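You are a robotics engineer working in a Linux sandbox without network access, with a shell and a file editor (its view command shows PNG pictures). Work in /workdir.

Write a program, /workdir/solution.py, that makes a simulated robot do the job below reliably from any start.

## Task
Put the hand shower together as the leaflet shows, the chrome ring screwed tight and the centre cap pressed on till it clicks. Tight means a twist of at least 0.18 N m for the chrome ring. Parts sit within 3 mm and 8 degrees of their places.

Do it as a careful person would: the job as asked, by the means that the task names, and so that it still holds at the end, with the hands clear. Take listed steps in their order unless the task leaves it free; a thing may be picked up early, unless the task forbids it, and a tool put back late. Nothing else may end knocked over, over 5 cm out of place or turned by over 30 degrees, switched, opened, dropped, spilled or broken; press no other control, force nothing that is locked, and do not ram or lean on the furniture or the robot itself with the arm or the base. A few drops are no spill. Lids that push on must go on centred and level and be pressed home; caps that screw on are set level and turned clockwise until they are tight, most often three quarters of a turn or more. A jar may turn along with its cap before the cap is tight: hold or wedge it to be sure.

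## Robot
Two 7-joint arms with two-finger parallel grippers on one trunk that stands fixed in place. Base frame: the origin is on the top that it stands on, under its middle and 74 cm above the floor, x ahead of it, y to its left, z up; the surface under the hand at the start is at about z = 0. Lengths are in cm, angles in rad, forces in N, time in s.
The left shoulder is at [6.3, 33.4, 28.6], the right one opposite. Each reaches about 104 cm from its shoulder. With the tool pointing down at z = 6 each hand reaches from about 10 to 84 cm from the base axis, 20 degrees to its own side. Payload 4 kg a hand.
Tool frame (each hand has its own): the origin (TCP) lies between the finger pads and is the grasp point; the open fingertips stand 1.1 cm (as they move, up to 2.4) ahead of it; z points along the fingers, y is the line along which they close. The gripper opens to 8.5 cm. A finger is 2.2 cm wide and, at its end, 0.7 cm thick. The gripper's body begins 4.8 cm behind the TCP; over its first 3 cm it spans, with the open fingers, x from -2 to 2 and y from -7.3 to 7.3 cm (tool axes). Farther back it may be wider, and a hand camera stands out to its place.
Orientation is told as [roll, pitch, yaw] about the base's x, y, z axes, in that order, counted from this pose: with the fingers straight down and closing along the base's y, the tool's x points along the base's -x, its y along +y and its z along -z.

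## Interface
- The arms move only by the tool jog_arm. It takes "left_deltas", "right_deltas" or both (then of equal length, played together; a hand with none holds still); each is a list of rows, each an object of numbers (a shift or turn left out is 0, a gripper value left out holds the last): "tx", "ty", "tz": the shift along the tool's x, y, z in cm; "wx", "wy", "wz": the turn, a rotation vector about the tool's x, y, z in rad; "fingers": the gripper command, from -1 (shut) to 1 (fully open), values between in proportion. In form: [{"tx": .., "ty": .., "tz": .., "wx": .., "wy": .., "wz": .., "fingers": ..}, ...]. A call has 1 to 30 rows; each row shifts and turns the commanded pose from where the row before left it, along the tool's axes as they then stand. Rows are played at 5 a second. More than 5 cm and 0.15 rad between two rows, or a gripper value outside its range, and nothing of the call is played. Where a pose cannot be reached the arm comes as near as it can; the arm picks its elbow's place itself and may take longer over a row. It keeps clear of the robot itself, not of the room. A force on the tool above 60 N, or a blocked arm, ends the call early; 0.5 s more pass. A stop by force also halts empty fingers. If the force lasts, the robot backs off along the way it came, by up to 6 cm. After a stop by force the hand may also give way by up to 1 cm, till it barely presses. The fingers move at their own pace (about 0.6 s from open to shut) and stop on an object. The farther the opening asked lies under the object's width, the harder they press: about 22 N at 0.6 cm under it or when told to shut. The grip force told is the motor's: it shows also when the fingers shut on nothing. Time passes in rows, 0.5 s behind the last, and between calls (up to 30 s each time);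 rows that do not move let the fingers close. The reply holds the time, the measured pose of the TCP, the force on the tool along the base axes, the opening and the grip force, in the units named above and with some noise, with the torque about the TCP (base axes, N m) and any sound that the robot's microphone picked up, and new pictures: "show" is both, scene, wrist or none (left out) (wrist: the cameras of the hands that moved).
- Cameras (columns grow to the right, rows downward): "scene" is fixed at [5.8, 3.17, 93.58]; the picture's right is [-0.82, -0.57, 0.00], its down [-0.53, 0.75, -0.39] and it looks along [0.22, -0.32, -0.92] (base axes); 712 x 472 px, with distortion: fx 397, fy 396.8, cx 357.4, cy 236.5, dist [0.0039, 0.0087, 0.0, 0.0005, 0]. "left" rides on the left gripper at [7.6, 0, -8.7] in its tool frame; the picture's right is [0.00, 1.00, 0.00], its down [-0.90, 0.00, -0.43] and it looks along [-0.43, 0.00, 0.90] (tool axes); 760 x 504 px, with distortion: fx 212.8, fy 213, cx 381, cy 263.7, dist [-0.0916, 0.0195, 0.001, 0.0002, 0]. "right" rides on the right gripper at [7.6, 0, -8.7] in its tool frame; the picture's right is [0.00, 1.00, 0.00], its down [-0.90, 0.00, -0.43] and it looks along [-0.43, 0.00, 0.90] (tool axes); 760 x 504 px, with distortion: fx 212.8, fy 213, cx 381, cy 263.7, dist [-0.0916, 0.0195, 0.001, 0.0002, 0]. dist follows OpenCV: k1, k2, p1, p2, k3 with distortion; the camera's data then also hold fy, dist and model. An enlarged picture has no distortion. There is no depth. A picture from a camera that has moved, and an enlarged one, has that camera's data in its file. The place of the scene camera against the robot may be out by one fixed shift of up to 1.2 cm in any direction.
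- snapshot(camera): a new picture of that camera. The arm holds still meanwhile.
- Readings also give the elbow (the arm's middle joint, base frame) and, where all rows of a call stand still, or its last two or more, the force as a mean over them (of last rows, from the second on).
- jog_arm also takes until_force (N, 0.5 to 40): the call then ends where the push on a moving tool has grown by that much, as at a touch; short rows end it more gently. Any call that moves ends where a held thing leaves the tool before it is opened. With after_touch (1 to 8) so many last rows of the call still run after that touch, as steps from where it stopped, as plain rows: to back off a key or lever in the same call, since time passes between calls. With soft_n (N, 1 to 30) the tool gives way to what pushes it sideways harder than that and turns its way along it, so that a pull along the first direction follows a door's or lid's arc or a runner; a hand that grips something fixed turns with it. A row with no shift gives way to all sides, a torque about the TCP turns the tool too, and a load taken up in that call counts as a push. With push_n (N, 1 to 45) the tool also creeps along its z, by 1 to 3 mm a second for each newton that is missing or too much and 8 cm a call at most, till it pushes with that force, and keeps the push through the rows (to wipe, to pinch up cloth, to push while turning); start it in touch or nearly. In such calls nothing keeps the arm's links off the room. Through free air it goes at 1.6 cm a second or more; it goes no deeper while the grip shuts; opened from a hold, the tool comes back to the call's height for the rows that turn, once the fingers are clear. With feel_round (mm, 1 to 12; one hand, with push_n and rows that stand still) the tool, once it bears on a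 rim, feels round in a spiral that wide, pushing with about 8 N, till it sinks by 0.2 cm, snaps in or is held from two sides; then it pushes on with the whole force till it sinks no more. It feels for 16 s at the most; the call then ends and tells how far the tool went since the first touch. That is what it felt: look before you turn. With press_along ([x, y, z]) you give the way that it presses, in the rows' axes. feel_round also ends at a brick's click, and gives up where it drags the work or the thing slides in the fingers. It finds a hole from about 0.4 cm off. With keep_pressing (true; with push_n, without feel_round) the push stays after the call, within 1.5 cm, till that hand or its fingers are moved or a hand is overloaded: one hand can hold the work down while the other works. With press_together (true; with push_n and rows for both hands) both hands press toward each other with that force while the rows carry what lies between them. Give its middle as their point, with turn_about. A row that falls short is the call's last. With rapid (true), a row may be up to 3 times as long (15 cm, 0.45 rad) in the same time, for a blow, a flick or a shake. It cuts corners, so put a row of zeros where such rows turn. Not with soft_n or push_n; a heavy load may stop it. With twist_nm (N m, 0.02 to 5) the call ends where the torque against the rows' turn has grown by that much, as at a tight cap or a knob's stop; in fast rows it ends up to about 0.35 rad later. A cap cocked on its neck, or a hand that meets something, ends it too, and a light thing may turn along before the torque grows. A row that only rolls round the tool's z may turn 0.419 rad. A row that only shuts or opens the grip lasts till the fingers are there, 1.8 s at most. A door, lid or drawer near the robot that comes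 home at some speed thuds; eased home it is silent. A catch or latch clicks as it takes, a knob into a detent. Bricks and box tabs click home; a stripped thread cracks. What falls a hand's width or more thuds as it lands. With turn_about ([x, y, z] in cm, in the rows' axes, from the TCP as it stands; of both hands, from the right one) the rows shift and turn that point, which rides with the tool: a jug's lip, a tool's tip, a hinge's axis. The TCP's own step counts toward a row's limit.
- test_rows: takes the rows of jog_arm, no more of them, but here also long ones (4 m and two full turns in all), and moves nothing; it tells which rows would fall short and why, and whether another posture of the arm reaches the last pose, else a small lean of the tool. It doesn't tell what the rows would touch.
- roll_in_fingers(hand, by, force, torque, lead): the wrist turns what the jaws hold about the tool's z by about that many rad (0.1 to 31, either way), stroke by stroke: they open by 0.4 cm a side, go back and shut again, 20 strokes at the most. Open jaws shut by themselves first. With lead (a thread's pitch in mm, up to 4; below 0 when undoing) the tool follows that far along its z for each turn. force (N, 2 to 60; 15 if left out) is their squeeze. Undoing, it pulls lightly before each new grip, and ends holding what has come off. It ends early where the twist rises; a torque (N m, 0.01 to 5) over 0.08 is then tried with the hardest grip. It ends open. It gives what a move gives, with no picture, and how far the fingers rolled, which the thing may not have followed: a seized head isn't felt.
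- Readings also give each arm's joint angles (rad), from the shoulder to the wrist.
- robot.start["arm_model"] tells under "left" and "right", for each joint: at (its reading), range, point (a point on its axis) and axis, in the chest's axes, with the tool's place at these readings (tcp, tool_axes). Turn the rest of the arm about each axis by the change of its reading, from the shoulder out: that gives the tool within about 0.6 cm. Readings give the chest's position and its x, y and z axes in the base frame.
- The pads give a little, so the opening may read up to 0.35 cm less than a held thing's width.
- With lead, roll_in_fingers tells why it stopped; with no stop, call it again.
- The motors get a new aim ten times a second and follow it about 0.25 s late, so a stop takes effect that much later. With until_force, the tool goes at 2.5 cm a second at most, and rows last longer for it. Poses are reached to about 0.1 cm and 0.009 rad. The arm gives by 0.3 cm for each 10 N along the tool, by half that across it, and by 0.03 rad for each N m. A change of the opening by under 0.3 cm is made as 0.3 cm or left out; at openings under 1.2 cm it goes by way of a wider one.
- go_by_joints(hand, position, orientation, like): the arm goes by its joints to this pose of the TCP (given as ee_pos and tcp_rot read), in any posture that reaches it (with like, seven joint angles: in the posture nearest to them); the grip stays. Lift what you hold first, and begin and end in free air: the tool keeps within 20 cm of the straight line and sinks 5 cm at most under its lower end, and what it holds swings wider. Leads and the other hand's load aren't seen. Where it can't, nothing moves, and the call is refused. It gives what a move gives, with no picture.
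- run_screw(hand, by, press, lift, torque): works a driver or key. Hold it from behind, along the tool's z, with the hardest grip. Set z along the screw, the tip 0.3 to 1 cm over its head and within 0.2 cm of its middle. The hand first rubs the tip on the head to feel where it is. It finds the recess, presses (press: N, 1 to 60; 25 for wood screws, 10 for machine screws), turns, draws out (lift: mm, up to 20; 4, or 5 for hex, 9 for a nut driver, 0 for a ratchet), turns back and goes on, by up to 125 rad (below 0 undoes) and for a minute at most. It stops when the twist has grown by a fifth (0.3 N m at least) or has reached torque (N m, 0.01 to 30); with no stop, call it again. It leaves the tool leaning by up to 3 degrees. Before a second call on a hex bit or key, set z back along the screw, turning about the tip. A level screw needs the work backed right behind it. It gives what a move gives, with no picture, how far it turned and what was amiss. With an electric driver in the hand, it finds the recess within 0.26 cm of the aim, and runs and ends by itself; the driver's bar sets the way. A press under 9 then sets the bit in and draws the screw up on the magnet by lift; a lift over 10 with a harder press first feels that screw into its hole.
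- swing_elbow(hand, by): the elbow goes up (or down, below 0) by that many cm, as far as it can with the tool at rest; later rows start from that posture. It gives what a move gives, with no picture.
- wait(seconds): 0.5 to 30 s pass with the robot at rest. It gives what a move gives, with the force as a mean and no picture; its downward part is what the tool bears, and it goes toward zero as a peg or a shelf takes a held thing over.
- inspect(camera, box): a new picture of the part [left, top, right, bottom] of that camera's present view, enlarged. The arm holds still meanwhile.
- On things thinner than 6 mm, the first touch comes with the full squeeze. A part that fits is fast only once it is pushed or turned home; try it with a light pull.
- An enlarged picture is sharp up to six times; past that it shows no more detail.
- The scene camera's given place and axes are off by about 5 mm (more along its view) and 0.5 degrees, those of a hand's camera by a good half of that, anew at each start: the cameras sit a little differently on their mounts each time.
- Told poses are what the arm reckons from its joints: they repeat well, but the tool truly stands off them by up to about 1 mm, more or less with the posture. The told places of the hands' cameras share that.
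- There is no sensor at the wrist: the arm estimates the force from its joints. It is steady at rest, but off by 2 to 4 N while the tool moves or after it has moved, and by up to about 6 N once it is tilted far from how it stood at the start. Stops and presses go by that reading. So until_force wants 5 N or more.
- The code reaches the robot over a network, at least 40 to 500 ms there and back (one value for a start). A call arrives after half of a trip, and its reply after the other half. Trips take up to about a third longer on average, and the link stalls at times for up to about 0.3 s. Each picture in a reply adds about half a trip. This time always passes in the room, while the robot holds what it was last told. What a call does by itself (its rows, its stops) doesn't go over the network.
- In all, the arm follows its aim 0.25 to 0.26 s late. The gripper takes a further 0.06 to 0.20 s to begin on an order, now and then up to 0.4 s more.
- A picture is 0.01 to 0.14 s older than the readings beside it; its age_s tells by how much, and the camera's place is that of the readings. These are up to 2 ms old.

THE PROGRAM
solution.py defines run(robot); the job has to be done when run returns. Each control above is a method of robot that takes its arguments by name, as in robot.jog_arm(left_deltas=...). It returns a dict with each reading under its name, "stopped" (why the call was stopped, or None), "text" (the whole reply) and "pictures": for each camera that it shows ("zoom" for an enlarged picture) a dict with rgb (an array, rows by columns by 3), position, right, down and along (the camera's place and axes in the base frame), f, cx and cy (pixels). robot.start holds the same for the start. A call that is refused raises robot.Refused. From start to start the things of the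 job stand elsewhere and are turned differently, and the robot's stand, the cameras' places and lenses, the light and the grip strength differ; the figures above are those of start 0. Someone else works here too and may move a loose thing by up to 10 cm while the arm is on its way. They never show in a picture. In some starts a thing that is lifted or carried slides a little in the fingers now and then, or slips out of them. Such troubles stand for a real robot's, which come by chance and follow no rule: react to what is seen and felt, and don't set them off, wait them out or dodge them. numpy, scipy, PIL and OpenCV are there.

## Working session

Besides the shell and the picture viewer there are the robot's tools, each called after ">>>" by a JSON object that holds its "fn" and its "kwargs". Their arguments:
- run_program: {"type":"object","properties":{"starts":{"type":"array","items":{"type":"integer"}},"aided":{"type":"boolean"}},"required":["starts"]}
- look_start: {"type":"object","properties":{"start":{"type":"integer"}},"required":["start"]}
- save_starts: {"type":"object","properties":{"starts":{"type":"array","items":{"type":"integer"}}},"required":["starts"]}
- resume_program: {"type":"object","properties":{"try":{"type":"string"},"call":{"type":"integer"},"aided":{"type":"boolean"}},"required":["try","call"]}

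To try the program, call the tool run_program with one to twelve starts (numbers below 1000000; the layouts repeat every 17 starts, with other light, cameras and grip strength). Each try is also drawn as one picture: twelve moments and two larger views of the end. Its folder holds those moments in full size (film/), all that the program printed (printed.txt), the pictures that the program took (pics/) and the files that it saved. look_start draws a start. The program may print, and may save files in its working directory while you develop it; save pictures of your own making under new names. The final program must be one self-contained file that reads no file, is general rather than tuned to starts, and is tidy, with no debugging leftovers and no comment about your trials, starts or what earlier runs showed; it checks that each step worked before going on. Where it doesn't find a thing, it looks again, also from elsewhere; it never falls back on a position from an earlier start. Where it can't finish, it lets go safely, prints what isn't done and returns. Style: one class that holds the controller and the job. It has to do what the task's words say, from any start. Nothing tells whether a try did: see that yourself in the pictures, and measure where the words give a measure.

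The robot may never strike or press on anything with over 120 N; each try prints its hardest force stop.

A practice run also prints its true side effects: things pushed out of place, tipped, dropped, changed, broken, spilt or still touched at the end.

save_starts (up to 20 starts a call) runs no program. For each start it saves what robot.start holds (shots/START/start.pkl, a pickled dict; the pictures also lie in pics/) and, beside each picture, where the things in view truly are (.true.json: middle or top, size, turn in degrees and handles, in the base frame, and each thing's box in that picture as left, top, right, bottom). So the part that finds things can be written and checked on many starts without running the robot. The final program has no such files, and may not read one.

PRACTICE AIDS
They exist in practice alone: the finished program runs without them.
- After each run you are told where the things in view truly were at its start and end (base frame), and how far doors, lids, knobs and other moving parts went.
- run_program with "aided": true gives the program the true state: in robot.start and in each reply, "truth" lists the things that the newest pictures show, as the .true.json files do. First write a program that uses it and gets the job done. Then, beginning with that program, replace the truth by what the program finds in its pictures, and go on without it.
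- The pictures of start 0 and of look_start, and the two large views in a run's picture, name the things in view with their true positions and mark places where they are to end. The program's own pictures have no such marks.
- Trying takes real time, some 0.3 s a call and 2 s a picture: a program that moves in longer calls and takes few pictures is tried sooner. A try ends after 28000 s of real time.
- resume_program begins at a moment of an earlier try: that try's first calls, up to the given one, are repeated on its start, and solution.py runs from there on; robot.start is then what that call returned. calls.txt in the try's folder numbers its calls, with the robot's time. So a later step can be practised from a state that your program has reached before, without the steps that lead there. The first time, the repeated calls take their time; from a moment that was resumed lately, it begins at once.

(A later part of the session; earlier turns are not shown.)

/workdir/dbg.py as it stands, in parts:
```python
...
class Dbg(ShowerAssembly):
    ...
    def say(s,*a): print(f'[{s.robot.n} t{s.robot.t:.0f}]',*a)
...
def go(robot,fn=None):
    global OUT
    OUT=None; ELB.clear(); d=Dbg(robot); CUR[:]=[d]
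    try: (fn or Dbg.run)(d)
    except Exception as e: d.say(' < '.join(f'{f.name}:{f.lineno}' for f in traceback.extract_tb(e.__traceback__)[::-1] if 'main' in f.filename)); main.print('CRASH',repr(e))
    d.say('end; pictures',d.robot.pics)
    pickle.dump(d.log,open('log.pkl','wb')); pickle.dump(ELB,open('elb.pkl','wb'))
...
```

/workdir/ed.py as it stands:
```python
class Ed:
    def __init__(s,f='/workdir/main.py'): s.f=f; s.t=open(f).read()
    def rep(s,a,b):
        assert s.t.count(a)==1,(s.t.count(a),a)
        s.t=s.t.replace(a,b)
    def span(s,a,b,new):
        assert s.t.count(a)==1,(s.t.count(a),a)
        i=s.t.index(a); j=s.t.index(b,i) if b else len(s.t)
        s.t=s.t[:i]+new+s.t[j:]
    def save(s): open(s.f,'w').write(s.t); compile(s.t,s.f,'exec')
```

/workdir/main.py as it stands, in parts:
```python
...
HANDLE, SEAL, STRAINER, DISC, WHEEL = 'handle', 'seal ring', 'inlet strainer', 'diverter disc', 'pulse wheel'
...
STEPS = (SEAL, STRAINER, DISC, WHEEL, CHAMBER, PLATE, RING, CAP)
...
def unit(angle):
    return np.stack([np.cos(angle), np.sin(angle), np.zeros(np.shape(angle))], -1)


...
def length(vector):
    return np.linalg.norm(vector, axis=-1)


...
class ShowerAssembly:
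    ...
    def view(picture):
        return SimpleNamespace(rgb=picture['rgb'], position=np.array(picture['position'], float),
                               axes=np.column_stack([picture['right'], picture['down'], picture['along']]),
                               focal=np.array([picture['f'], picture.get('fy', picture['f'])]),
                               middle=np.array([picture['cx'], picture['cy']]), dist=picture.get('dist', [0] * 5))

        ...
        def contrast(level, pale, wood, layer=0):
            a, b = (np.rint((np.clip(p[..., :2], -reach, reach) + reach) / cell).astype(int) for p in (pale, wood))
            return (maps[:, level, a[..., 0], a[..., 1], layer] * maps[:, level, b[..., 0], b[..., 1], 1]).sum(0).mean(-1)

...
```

```bash
cd /workdir; python - <<'E'
from ed import Ed
e=Ed()
e.rep("""            for spot in range(count):
                contrast += np.roll(odd, -round(360 * spot / count)) / count / len(part.marks)
        return turns[contrast.argmax()] if contrast.max() > 0.08 else None""",
"""            contrast += np.mean([np.roll(odd, -round(360 * spot / count)) for spot in range(count)], 0)
            phase += odd @ np.cos(count * (turns[:, None] - turns)) / 180  # tells apart turns that nearly fit
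        return turns[(contrast + phase).argmax()] if contrast.max() > 0.08 * len(part.marks) else None""")
e.rep("""        contrast, scale = np.zeros(360), view.focal[0] / length(middle - view.position)""",
"""        contrast, phase, scale = np.zeros(360), np.zeros(360), view.focal[0] / length(middle - view.position)""")
e.save()
E
grep -h "measure_load diverter" runs/04[68]_start*/dbg.txt | cut -c1-170; for r in runs/048_start127 runs/048_start123; do grep -n "TURNS\|press \|STOPPED\|locate_head" $r/dbg.txt | cut -c1-190; done
```

```text
[308 t410]    measure_load diverter disc [0.98, 0.93] [ 35.28 -30.54   8.28  -0.43] moved 0.06 err [ 0.08 -0.04 -0.02 -0.5 ] tilt 0
[210 t326]    measure_load diverter disc [0.91, 0.97] [ 27.68 -12.25   8.28  -4.22] moved 0.17 err [-0.02  0.05 -0.02  1.05] tilt 0
[178 t266]    measure_load diverter disc [0.85, 0.87] [31.35  9.3   8.26 -3.82] moved 0.06 err [ 0.05  0.1  -0.04  1.41] tilt 0
[256 t342]    measure_load diverter disc [0.96, 0.85] [36.38 18.17  8.2  -5.18] moved 0.10 err [ 0.08  0.07 -0.1  -0.75] tilt 0
[169 t245]    measure_load diverter disc [0.95, 0.95] [31.85 -6.05  8.28 -4.09] moved 0.04 err [-0.05  0.05 -0.02 -0.13] tilt 1
[176 t239]    measure_load diverter disc [0.91, 0.96] [36.09 11.91  8.22 -3.66] moved 0.09 err [ 0.19 -0.09  0.02 -0.47] tilt 0
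[187 t271]    measure_load diverter disc [0.92, 0.92] [ 32.03 -16.06   8.38  -0.53] moved 0.09 err [-0.07 -0.06 -0.02 -0.36] tilt 0
[162 t224]    measure_load diverter disc [0.93, 0.94] [51.85 -8.96  8.3  -6.04] moved 0.01 err [-0.05 -0.06  0.    0.  ] tilt 0
[248 t308]    measure_load diverter disc [0.96, 0.91] [57.34  7.01  8.34 -7.69] moved 0.07 err [-0.06  0.01 -0.06 -0.85] tilt 0
[246 t348]    measure_load diverter disc [0.94, 0.91] [28.05 -7.82  8.33 -0.51] moved 0.09 err [ 0.05  0.08 -0.07 -0.99] tilt 0
[182 t334]    measure_load diverter disc [0.92, 0.89] [31.54  9.31  8.28 -3.83] moved 0.13 err [ 0.04  0.01 -0.02  0.57] tilt 0
[211 t248]    measure_load diverter disc [0.91, 0.85] [49.2  18.01  8.29  1.75] moved 0.15 err [-0.    0.11 -0.01  0.29] tilt 0
[207 t285]    measure_load diverter disc [0.36] None [ 24.19 -12.15   8.29  -6.3 ] 
[251 t345]    measure_load diverter disc [0.92, 0.91] [ 24.23 -12.1    8.22   0.01] moved 0.09 err [ 0.03  0.1  -0.08 -0.25] tilt 1
[174 t242]    measure_load diverter disc [0.91, 0.96] [ 37.36 -10.71   8.32  -3.3 ] moved 0.10 err [ 0.06 -0.01  0.02 -0.14] tilt 0
[194 t267]    measure_load diverter disc [0.97, 0.92] [65.31  0.41  8.48  0.2 ] moved 0.05 err [-0.09  0.01 -0.02 -0.54] tilt 0
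[217 t311]    measure_load diverter disc [0.92, 0.94] [ 40.42 -16.09   8.32  -3.67] moved 0.28 err [ 0.02  0.01 -0.08  0.45] tilt 2
[199 t333]    measure_load diverter disc [0.96, 0.95] [ 23.96 -12.05   8.22   0.04] moved 0.09 err [-0.04 -0.15  0.02  0.25] tilt 0
[173 t238]    measure_load diverter disc [0.91, 0.95] [18.08 -4.16  8.31 -3.73] moved 0.08 err [-0.02 -0.06  0.01 -0.57] tilt 0
[163 t223]    measure_load diverter disc [0.97, 0.92] [ 35.11 -29.82   8.31  -0.39] moved 0.31 err [ 0.01 -0.02 -0.09  0.63] tilt 1
[194 t263]    measure_load diverter disc [0.95, 0.93] [ 32.02 -20.16   8.27  -4.7 ] moved 0.09 err [ 0.02  0.04 -0.03  0.54] tilt 1
[189 t237]    measure_load diverter disc [0.89, 0.91] [31.32  9.08  8.34 -3.84] moved 0.03 err [-0.08 -0.02  0.04  0.12] tilt 0
[311 t481]    measure_load diverter disc [0.94, 0.87] [36.24 18.17  8.26 -5.17] moved 0.03 err [ 0.04 -0.03 -0.04  0.68] tilt 0
[209 t372]    measure_load diverter disc [0.96, 0.87] [48.95 17.68  8.27 -4.5 ] moved 0.18 err [-0.05 -0.12 -0.03 -0.1 ] tilt 0
57:[122 t196]    locate_head handle [0.8, 0.99] [ 24.1  -12.04   3.     0.  ] moved 0.10 err [-0.05 -0.18  0.   -1.  ] tilt 0
58:[122 t196]    locate_head side hole [0.98] [ 25.45 -12.02   3.     0.  ] moved 0.02 err [-0.05 -0.19  0.    0.  ] tilt 0
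67:[147 t237] TURNS after seal ring handle -179.0 {} z 2.2 tilt 0
74:[159 t255]    locate_head handle [0.97, 1.0] [ 24.09 -12.02   3.     0.01] moved 0.07 err [-0.05 -0.16  0.   -0.4 ] tilt 0
75:[159 t255]    locate_head side hole [0.98] [ 25.42 -12.01   3.     0.  ] moved 0.03 err [-0.08 -0.17  0.    0.  ] tilt 0
79:[168 t266]    press 8 [ 25.42 -12.14   6.32   0.01   0.  ] [0.4, 4.6, 9.3] [-0.08, 0.25, -0.11] 0.99
80:   [169] STOPPED stopped in row 10 (left hand): it sank and bears again, or is held from two sides; the commanded pose is now the measured one
81:[169 t277]    press 8 [ 25.59 -11.89   5.6    0.01   0.  ] [0.5, 1.6, -0.3] [-0.21, 0.23, -0.19] 0.99
84:[174 t282] TURNS after inlet strainer handle -179.0 {} z 3.1 tilt 0
94:[197 t331]    locate_head handle [0.99, 0.99] [ 24.01 -12.01   3.     0.01] moved 0.09 err [-0.04 -0.05  0.   -0.32] tilt 0
95:[197 t331]    locate_head inlet strainer [0.98] [ 25.33 -11.97   4.     0.  ] moved 0.04 err [-0.07 -0.07  0.    0.  ] tilt 0
104:[217 t367] TURNS after diverter disc handle -179.0 {'disc': 0} z 3.5 tilt 0
111:[230 t384]    locate_head handle [0.79, 0.99] [ 24.06 -11.94   4.     0.03] moved 0.04 err [-0.09  0.02  1.    0.87] tilt 0
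112:[230 t384]    locate_head inlet strainer [0.98] [ 25.38 -11.93   4.     0.  ] moved 0.04 err [-0.02 -0.03  0.    0.  ] tilt 0
119:[242 t400] TURNS after pulse wheel handle -179.0 {'disc': 0, 'wheel': 2} z 4.5 tilt 0
126:[257 t420]    locate_head handle [0.93, 0.99] [ 23.98 -11.95   4.     0.01] moved 0.08 err [-0.07  0.01  1.   -0.2 ] tilt 0
130:[263 t430]    press 8 [ 23.96 -12.04   7.89   0.27   0.  ] [0.8, 3.3, 7.9] [0.02, 0.08, 0.04] 4.8
131:   [264] STOPPED stopped in row 10 (left hand): it sank and bears again, or is held from two sides; the commanded pose is now the measured one
132:[264 t434]    press 8 [ 23.97 -11.95   6.27   0.27   0.  ] [0.2, 1.2, -0.8] [-0.16, 0.03, 0.06] 4.8
136:[271 t440] TURNS after spray chamber handle -179.0 {'disc': 0, 'wheel': 2, 'chamber': 0} z 4.7 tilt 0
144:[288 t470]    locate_head handle [0.98, 0.99] [ 23.85 -12.01   5.3    0.01] moved 0.04 err [-0.1  -0.05  2.3  -0.2 ] tilt 0
153:[310 t506] TURNS after nozzle plate handle -179.0 {'disc': 0, 'wheel': 1, 'chamber': 0, 'plate': 0} z 5.6 tilt 0
160:[324 t526]    locate_head handle [0.92, 0.99] [ 23.86 -12.05   5.75   0.01] moved 0.03 err [-0.09 -0.09  2.75 -0.2 ] tilt 0
167:[336 t543] TURNS after chrome ring handle -180.0 {'disc': -2, 'wheel': -7, 'chamber': -8, 'plate': -13} z 4.6 tilt 0
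180:[360 t586]    press 6 [ 23.51 -12.42   6.25  -0.63   0.  ] [2.5, 1.2, 4.4] [-0.12, 0.11, 0.03] 5.8
181:[365 t601]    press 6 [ 23.54 -12.46   6.06  -0.64   0.  ] [1.5, -0.9, 7.6] [-0.32, 0.1, 0.09] 5.73
182:[372 t619]    press 6 [ 23.52 -12.44   6.04  -0.63   0.  ] [1.3, -0.9, 4.7] [0.19, -0.03, -0.04] 5.75
183:[379 t636]    press 6 [ 23.56 -12.41   5.94  -0.63   0.  ] [2.7, -0.3, 6.2] [-0.26, -0.33, 0.06] 5.8
184:   [384] STOPPED stopped in row 7 (right hand): the torque grew by the amount asked; the commanded pose is now the measured one
185:[384 t647]    press 6 [ 23.53 -12.31   5.83   1.63   0.  ] [0.0, 3.5, -0.1] [0.2, -0.18, -0.59] 5.68
186:   [389] STOPPED stopped in row 2 (right hand): the torque grew by the amount asked; the commanded pose is now the measured one
187:[389 t654]    press 6 [ 23.49 -12.37   5.98   2.34   0.  ] [-1.0, 1.7, 2.6] [-0.18, 0.03, -0.51] 5.73
196:[415 t694]    locate_head handle [0.91, 0.94] [ 23.45 -12.41   6.1    6.27] moved 0.02 err [-0.1  -0.07  3.1   0.5 ] tilt 0
204:[435 t719]    press 15 [ 23.51 -12.5    9.52  -1.31   0.  ] [-1.4, 3.6, 15.2] [0.17, 0.08, -0.02] 0.0
206:[436 t721]    press 25 [ 23.51 -12.51   9.41  -1.31   0.  ] [-2.6, 5.6, 24.9] [0.37, 0.21, 0.1] 0.0
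207:[438 t723] TURNS after centre cap handle 179.0 {'disc': 0, 'wheel': -5, 'chamber': -6, 'plate': -10} z 6.5 tilt 0
60:[132 t182]    locate_head handle [0.82, 0.99] [ 24.07 -12.08   3.     0.  ] moved 0.11 err [0.02 0.02 0.   0.  ] tilt 0
61:[132 t182]    locate_head side hole [0.96] [ 25.43 -12.09   3.     0.  ] moved 0.01 err [0.03 0.01 0.   0.  ] tilt 0
69:[155 t209] TURNS after seal ring handle 180.0 {} z 2.2 tilt 0
76:[166 t222]    locate_head handle [0.97, 1.0] [ 24.09 -12.13   3.    -0.  ] moved 0.05 err [ 0.04 -0.03  0.   -0.19] tilt 0
77:[166 t222]    locate_head side hole [0.98] [ 25.45 -12.14   3.     0.  ] moved 0.01 err [ 0.05 -0.04  0.    0.  ] tilt 0
81:[175 t232]    press 8 [ 25.59 -12.17   6.27  -0.01   0.  ] [0.0, 1.5, 7.9] [0.15, -0.01, -0.03] 0.99
82:   [176] STOPPED stopped in row 10 (left hand): it sank and bears again, or is held from two sides; the commanded pose is now the measured one
83:[176 t237]    press 8 [ 25.48 -12.06   5.49  -0.01   0.  ] [0.8, 0.2, 1.4] [0.05, 0.19, 0.0] 0.99
87:[182 t244] TURNS after inlet strainer handle 180.0 {} z 3.1 tilt 0
98:[205 t284]    locate_head handle [0.99, 1.0] [ 24.17 -12.14   3.    -0.01] moved 0.08 err [ 0.02 -0.04  0.   -0.41] tilt 0
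99:[205 t284]    locate_head inlet strainer [0.97] [ 25.55 -12.16   4.     0.  ] moved 0.03 err [ 0.05 -0.06  0.    0.  ] tilt 0
103:   [210] STOPPED stopped in row 3 (right hand): the held thing left the tool; the commanded pose is now the measured one
128:[249 t343]    locate_head handle [0.99, 0.99] [ 24.15 -12.07   3.    -0.01] moved 0.07 err [ 0.    0.03  0.   -0.78] tilt 0
129:[249 t343]    locate_head inlet strainer [0.97] [ 25.48 -12.05   4.     0.  ] moved 0.05 err [-0.02  0.05  0.    0.  ] tilt 0
136:[261 t360] TURNS after diverter disc handle 180.0 {'disc': 2} z 3.5 tilt 0
144:[274 t378]    locate_head handle [0.85, 1.0] [ 24.23 -12.06   4.     0.02] moved 0.01 err [0.08 0.04 1.   1.11] tilt 0
145:[274 t378]    locate_head inlet strainer [0.99] [ 25.58 -12.04   4.     0.  ] moved 0.00 err [0.08 0.06 0.   0.  ] tilt 0
149:[283 t389]    press 8 [ 24.23 -12.19   9.07  -1.13   0.  ] [-0.8, -1.7, 6.8] [0.38, 0.21, -0.01] 2.85
150:   [284] STOPPED stopped in row 10 (left hand): it sank and bears again, or is held from two sides; the commanded pose is now the measured one
151:[284 t393]    press 8 [ 24.28 -12.01   6.5   -1.13   0.  ] [0.5, -1.1, 1.4] [0.26, 0.19, -0.04] 2.85
155:[291 t399] TURNS after pulse wheel handle -180.0 {'disc': 2, 'wheel': 3} z 4.5 tilt 0
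163:[307 t423]    locate_head handle [0.98, 1.0] [ 24.38 -11.96   4.     0.02] moved 0.01 err [0.13 0.04 1.   0.91] tilt 0
167:[313 t432]    press 8 [ 24.57 -11.82   8.05   0.81  -0.15] [-1.1, 1.1, 7.6] [-0.26, -0.1, 0.14] 4.8
168:   [314] STOPPED stopped in row 10 (right hand): it sank and bears again, or is held from two sides; the commanded pose is now the measured one
169:[314 t436]    press 8 [ 24.54 -11.91   6.39   0.81  -0.15] [0.6, 2.4, 3.0] [-0.23, -0.01, -0.04] 4.8
174:[323 t449] TURNS after spray chamber handle -180.0 {'disc': 2, 'wheel': 3, 'chamber': 1} z 4.7 tilt 0
182:[338 t466]    locate_head handle [0.97, 1.0] [ 24.46 -11.98   5.3    0.02] moved 0.04 err [0.01 0.02 2.3  0.91] tilt 0
186:[347 t477]    press 8 [ 24.4  -11.99   7.54  -2.36   0.  ] [-0.1, -1.0, 4.3] [0.33, 0.01, 0.03] 4.8
190:[354 t484] TURNS after nozzle plate handle -180.0 {'disc': 2, 'wheel': 3, 'chamber': 0, 'plate': 0} z 5.6 tilt 0
215:[394 t546]    locate_head handle [0.9, 0.99] [ 24.5  -12.06   5.75   0.02] moved 0.08 err [ 0.05 -0.06  2.75  0.91] tilt 0
223:[412 t574] TURNS after chrome ring handle -179.0 {'disc': 3, 'wheel': 13, 'chamber': 5, 'plate': 5} z 4.6 tilt 0
235:[436 t613]    press 6 [ 24.65 -11.92   6.25  -0.96   0.  ] [1.6, 1.7, 2.6] [-0.36, 0.19, 0.12] 5.76
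236:[442 t628]    press 6 [ 24.63 -11.92   6.13  -0.95   0.  ] [-1.0, 1.6, 5.7] [-0.25, -0.04, 0.2] 5.79
237:[448 t644]    press 6 [ 24.63 -11.91   6.02  -0.96   0.  ] [-0.4, -0.3, 6.8] [-0.29, 0.06, 0.06] 5.68
238:[454 t658]    press 6 [ 24.69 -11.91   5.89  -0.95   0.  ] [0.0, 2.2, 2.7] [-0.39, -0.08, 0.04] 5.79
239:   [460] STOPPED stopped in row 6 (right hand): the torque grew by the amount asked; the commanded pose is now the measured one
240:[460 t670]    press 6 [ 24.77 -11.74   5.87   1.27   0.  ] [-0.5, 3.0, 0.7] [-0.3, -0.33, -0.34] 5.68
241:   [464] STOPPED stopped in row 3 (right hand): the torque grew by the amount asked; the commanded pose is now the measured one
242:[464 t676]    press 6 [ 24.69 -11.95   5.9    2.     0.  ] [0.2, 3.5, 2.2] [-0.21, -0.14, -0.26] 5.68
250:[491 t714]    locate_head handle [0.95, 0.92] [ 24.75 -11.82   6.1    6.27] moved 0.14 err [0.1  0.02 3.1  0.  ] tilt 0
254:[499 t724]    press 8 [ 24.7  -11.72   9.06  -1.33   0.15] [-0.4, 1.0, 8.0] [0.15, 0.01, 0.05] 1.57
259:[511 t739]    press 15 [ 24.9  -11.95   9.4   -1.31   0.  ] [-0.6, 3.7, 15.2] [0.0, -0.01, -0.07] 0.0
261:[512 t741]    press 25 [ 24.93 -11.95   9.3   -1.31   0.  ] [-1.3, 6.1, 23.7] [0.12, 0.1, -0.04] 0.0
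262:[514 t743] TURNS after centre cap handle 178.0 {'disc': 4, 'wheel': 13, 'chamber': 6, 'plate': 6} z 6.5 tilt 0
```

```bash
cd /workdir; cat stub.py; cat exp_small.py; for s in 125 126 132; do grep -n -B12 -A6 "do not agree" runs/048_start$s/dbg.txt | cut -c1-170 | head -30; done
```

```text
import sys; sys.path.insert(0,'/workdir')
from dbg import go
def run(robot): go(robot)
import sys; sys.path.insert(0,'/workdir')
from dbg import *
def drop(s,name,rng):
    part=PARTS[name]
    cost,hand,grip,goal=s.plan(name,s.free_places(name,8))
    s.pick_up(hand,name,grip)
    for k in range(200):
        xy=goal[:2]+rng.normal(size=2)*2; z=rng.uniform(2,4); g=grip.copy(); g[4]=rng.uniform(.9,1.3)
        pose=s.unwound(hand,holding(np.array([*xy,z+part.height,rng.uniform(0,7)]),g))
        if s.clearance(hand,np.array([pose,raised(pose,4)]),part.width+1).min()>0.3: break
    s.travel(hand,pose); s.held[hand]=None; s.set_fingers(hand,part.width+1.5); s.robot.wait(seconds=1); s.lift(hand,4)
    s.say('DROP ',name)
def exp(s):
    rng=np.random.default_rng(int(abs(s.state['left_ee_pos'][0]*1e4+s.state['right_ee_pos'][1]*1e6)))
    s.insist(s.survey)
    for h in SIDE: s.insist(s.calibrate,h)
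    def one(name):
        if name in s.place: drop(s,name,rng)
        s.recover(name)
    for k in range(4):
        for name in (STRAINER,CAP): s.insist(one,name)
def run(robot): go(robot,exp)
34-[55 t76]      straighten left 11.0 -> 0.5 q3 0.81 -> 0.01 dt 3.7 calls 2 [0. 0. 0.]
35-[62 t83]    calibrate diverter disc [0.08] None [27.07 -7.82  1.   -0.11] 
36-[62 t83]    calibrate diverter disc [0.12] None [27.07 -7.82  1.   -0.11] 
37-[62 t83]    calibrate diverter disc [0.09] None [27.07 -7.82  1.   -0.11] 
38-[62 t83]    calibrate diverter disc [0.09] None [27.07 -7.82  1.   -0.11] 
39-[62 t83]    calibrate diverter disc [0.09] None [27.07 -7.82  1.   -0.11] 
40-[62 t83]    calibrate diverter disc [0.09] None [27.07 -7.82  1.   -0.11] 
41-[62 t83]    calibrate diverter disc [0.18] None [27.07 -7.82  1.   -0.11] 
42-[62 t83] find ['diverter disc']
43-[63 t86]  overlook [27.07 -7.82  1.   -0.11] left [ 24.88 -11.51  29.35   1.05   0.  ]
44-[65 t86]    scan diverter disc [0.99, 0.99] [36.55 -6.53  1.    0.08] moved 0.05 err [-0.15  0.17  0.   -0.37] tilt 0
45-[65 t86]   found diverter disc [36.55 -6.53  1.    0.08] err [-0.15  0.17  0.   -0.37] tilt 0
46:PRINT Mishap: the pictures of the left camera do not agree. calibrate:963 < insist:1449
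47-[65 t86] free_hands {}
48-[72 t100]      straighten left 9.8 -> 0.9 q3 -0.73 -> -0.02 dt 3.3 calls 2 [0. 0. 0.]
49-[81 t113]      straighten left 10.5 -> 5.9 q3 0.60 -> 0.36 dt 1.4 calls 1 [-0.03  0.    0.02]
50-[89 t123]      straighten left 10.8 -> 0.6 q3 0.77 -> 0.00 dt 3.5 calls 2 [0. 0. 0.]
51-[96 t130] calibrated left [ 0.28  0.24 -0.04] [ 3.52 -0.29 -5.13]
52-[96 t130]  parking left [52.78 28.31 32.    1.4  -0.  ]
51-[86 t113]    calibrate diverter disc [0.17] None [50.42 -4.54  1.   -1.47] 
52-[86 t113]    calibrate diverter disc [0.21] None [50.42 -4.54  1.   -1.47] 
53-[86 t113]    calibrate diverter disc [0.11] None [50.42 -4.54  1.   -1.47] 
54-[86 t113]    calibrate diverter disc [0.12] None [50.42 -4.54  1.   -1.47] 
55-[86 t113]    calibrate diverter disc [0.09] None [50.42 -4.54  1.   -1.47] 
56-[86 t113]    calibrate diverter disc [0.1] None [50.42 -4.54  1.   -1.47] 
57-[86 t113]    calibrate diverter disc [0.14] None [50.42 -4.54  1.   -1.47] 
58-[86 t113] find ['diverter disc']
59-[86 t113]      straighten left 1.1 -> 1.1 q3 -0.05 -> -0.05 dt 0.0 calls 0 [ 0.    0.08 -0.02]
60-[87 t116]  overlook [50.42 -4.54  1.   -1.47] right [54.01 -6.69 29.51  2.62  0.  ]
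61-[89 t116]    scan diverter disc [0.99, 0.99] [44.62 -2.29  1.   -1.32] moved 0.14 err [ 0.72  0.21  0.   -0.59] tilt 0
62-[89 t116]   found diverter disc [44.62 -2.29  1.   -1.32] err [ 0.72  0.21  0.   -0.59] tilt 0
63:PRINT Mishap: the pictures of the right camera do not agree. calibrate:963 < insist:1449
64-[89 t116] free_hands {}
65-[91 t118]      straighten left 1.1 -> 1.1 q3 -0.05 -> -0.05 dt 0.0 calls 0 [ 0.    0.08 -0.01]
66-[94 t127]      straighten right 7.1 -> 0.5 q3 0.56 -> 0.01 dt 2.4 calls 1 [0. 0. 0.]
67-[96 t130]      straighten left 1.1 -> 1.1 q3 -0.05 -> -0.05 dt 0.0 calls 0 [ 0.    0.08 -0.02]
68-[98 t132]      straighten left 1.1 -> 1.1 q3 -0.05 -> -0.05 dt 0.0 calls 0 [-0.01  0.09 -0.01]
69-[100 t134]      straighten left 1.1 -> 1.1 q3 -0.05 -> -0.05 dt 0.0 calls 0 [0.   0.07 0.  ]
34-[65 t84]    calibrate spray chamber [0.11] None [ 56.52 -10.99   1.3    1.33] 
35-[65 t84]    calibrate spray chamber [0.08] None [ 56.52 -10.99   1.3    1.33] 
36-[65 t84]    calibrate spray chamber [0.08] None [ 56.52 -10.99   1.3    1.33] 
37-[65 t84]    calibrate spray chamber [0.08] None [ 56.52 -10.99   1.3    1.33] 
38-[65 t84]    calibrate spray chamber [0.08] None [ 56.52 -10.99   1.3    1.33] 
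39-[65 t84]    calibrate spray chamber [0.18] None [ 56.52 -10.99   1.3    1.33] 
40-[65 t84] find ['spray chamber']
41-[65 t84]  parking left [40.99 47.8  22.   -1.1   0.  ]
42-[70 t97]      straighten right 8.9 -> 0.5 q3 0.76 -> 0.01 dt 3.6 calls 2 [0. 0. 0.]
43-[70 t97]  overlook [ 56.52 -10.99   1.3    1.33] right [52.94 -8.96 29.59 -0.53  0.  ]
44-[72 t97]    scan spray chamber [0.99, 0.12] [ 49.4  -18.12   1.3    1.29] moved 0.06 err [-0.2  -0.32 -0.    0.  ] tilt 0
45-[72 t97]   found spray chamber [ 49.4  -18.12   1.3    1.29] err [-0.2  -0.32 -0.    0.  ] tilt 0
46:PRINT Mishap: the pictures of the left camera do not agree. calibrate:963 < insist:1449
47-[72 t97] free_hands {}
48-[74 t100]  parking right [ 35.84 -30.    14.    -1.4   -0.  ]
49-[78 t111]      straighten left 6.8 -> 0.9 q3 -0.43 -> -0.01 dt 2.7 calls 1 [0. 0. 0.]
50-[82 t116]  parking right [ 35.65 -37.48  14.     1.35   0.  ]
51-[88 t127]      straighten right 1.4 -> 1.0 q3 -0.10 -> -0.05 dt 1.2 calls 1 [0. 0. 0.]
52-[89 t128]      straighten right 1.2 -> 1.2 q3 -0.07 -> -0.07 dt 0.0 calls 0 [-0.02 -0.03 -0.02]
```

```bash
cd /workdir; cat > exp_move.py <<'E'
import sys; sys.path.insert(0,'/workdir')
import dbg
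from dbg import *
def exp(s):
    rng=np.random.default_rng(int(abs(s.state['left_ee_pos'][0]*1e4+s.state['right_ee_pos'][1]*1e6))+1)
    left=[4]
    def corrupt(where,p):
        if left[0] and rng.random()<p:
            left[0]-=1
            d=rng.uniform(3,10)*unit(rng.uniform(0,7)); s.place[HANDLE]=s.place[HANDLE]+[*d,rng.normal()*.2]
            s.say('PRINT CORRUPT',where,STEPS[len(s.done)],d)
    def wrapm(name,p):
        f=getattr(s,name)
        def g(*a):
            corrupt(name,p); return f(*a)
        setattr(s,name,g)
    wrapm('approach_head',.12); wrapm('seen_on_seat',.2); wrapm('screw_ring',.3); wrapm('press_cap',.5); wrapm('press_seal',.25)
    Dbg.run(s)
def run(robot): go(robot,exp)
E
cp exp_move.py solution.py; cat rep3.py
```

```text
import sys,glob,re
for d in sorted(glob.glob(f'/workdir/runs/{sys.argv[1]}_*'),key=lambda d:int(d.split('start')[1])):
    L=open(d+'/dbg.txt').read().split('\n'); out=[]
    for l in L:
        l=re.sub(r'\s+',' ',l)
        if 'PRINT' in l: out.append(re.sub(r'PRINT (Mishap: )?(the )?','',l.split(' < ')[0]).replace('slipped out of the fingers','slip').replace('is no longer','no longer').replace(' in the fingers','')[:110])
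        elif 'RESCUE' in l: out.append('R(%s t%s c%s)'%(l.split('RESCUE')[1].split()[1],re.search(r'tilt (\d+)',l).group(1),re.search(r'cost (\d+)',l).group(1)))
        elif 'TEXT' in l or 'blocked' in l or 'force on the tool' in l and 'STOPPED' in l: out.append('!!'+l[:130])
        elif 'TURNS after centre' in l: out.append('T'+str([int(x) for x in re.findall(r"': (-?\d+)",l)]))
        m=re.search(r'elbow.*room ([\d.]+)',l)
        if m and float(m.group(1))<8: out.append('elbow '+m.group(1))
    print(d.split('start')[1],L[-2].split(' end')[0],'; '.join(out[:int(sys.argv[2]) if len(sys.argv)>2 else 14]))
```

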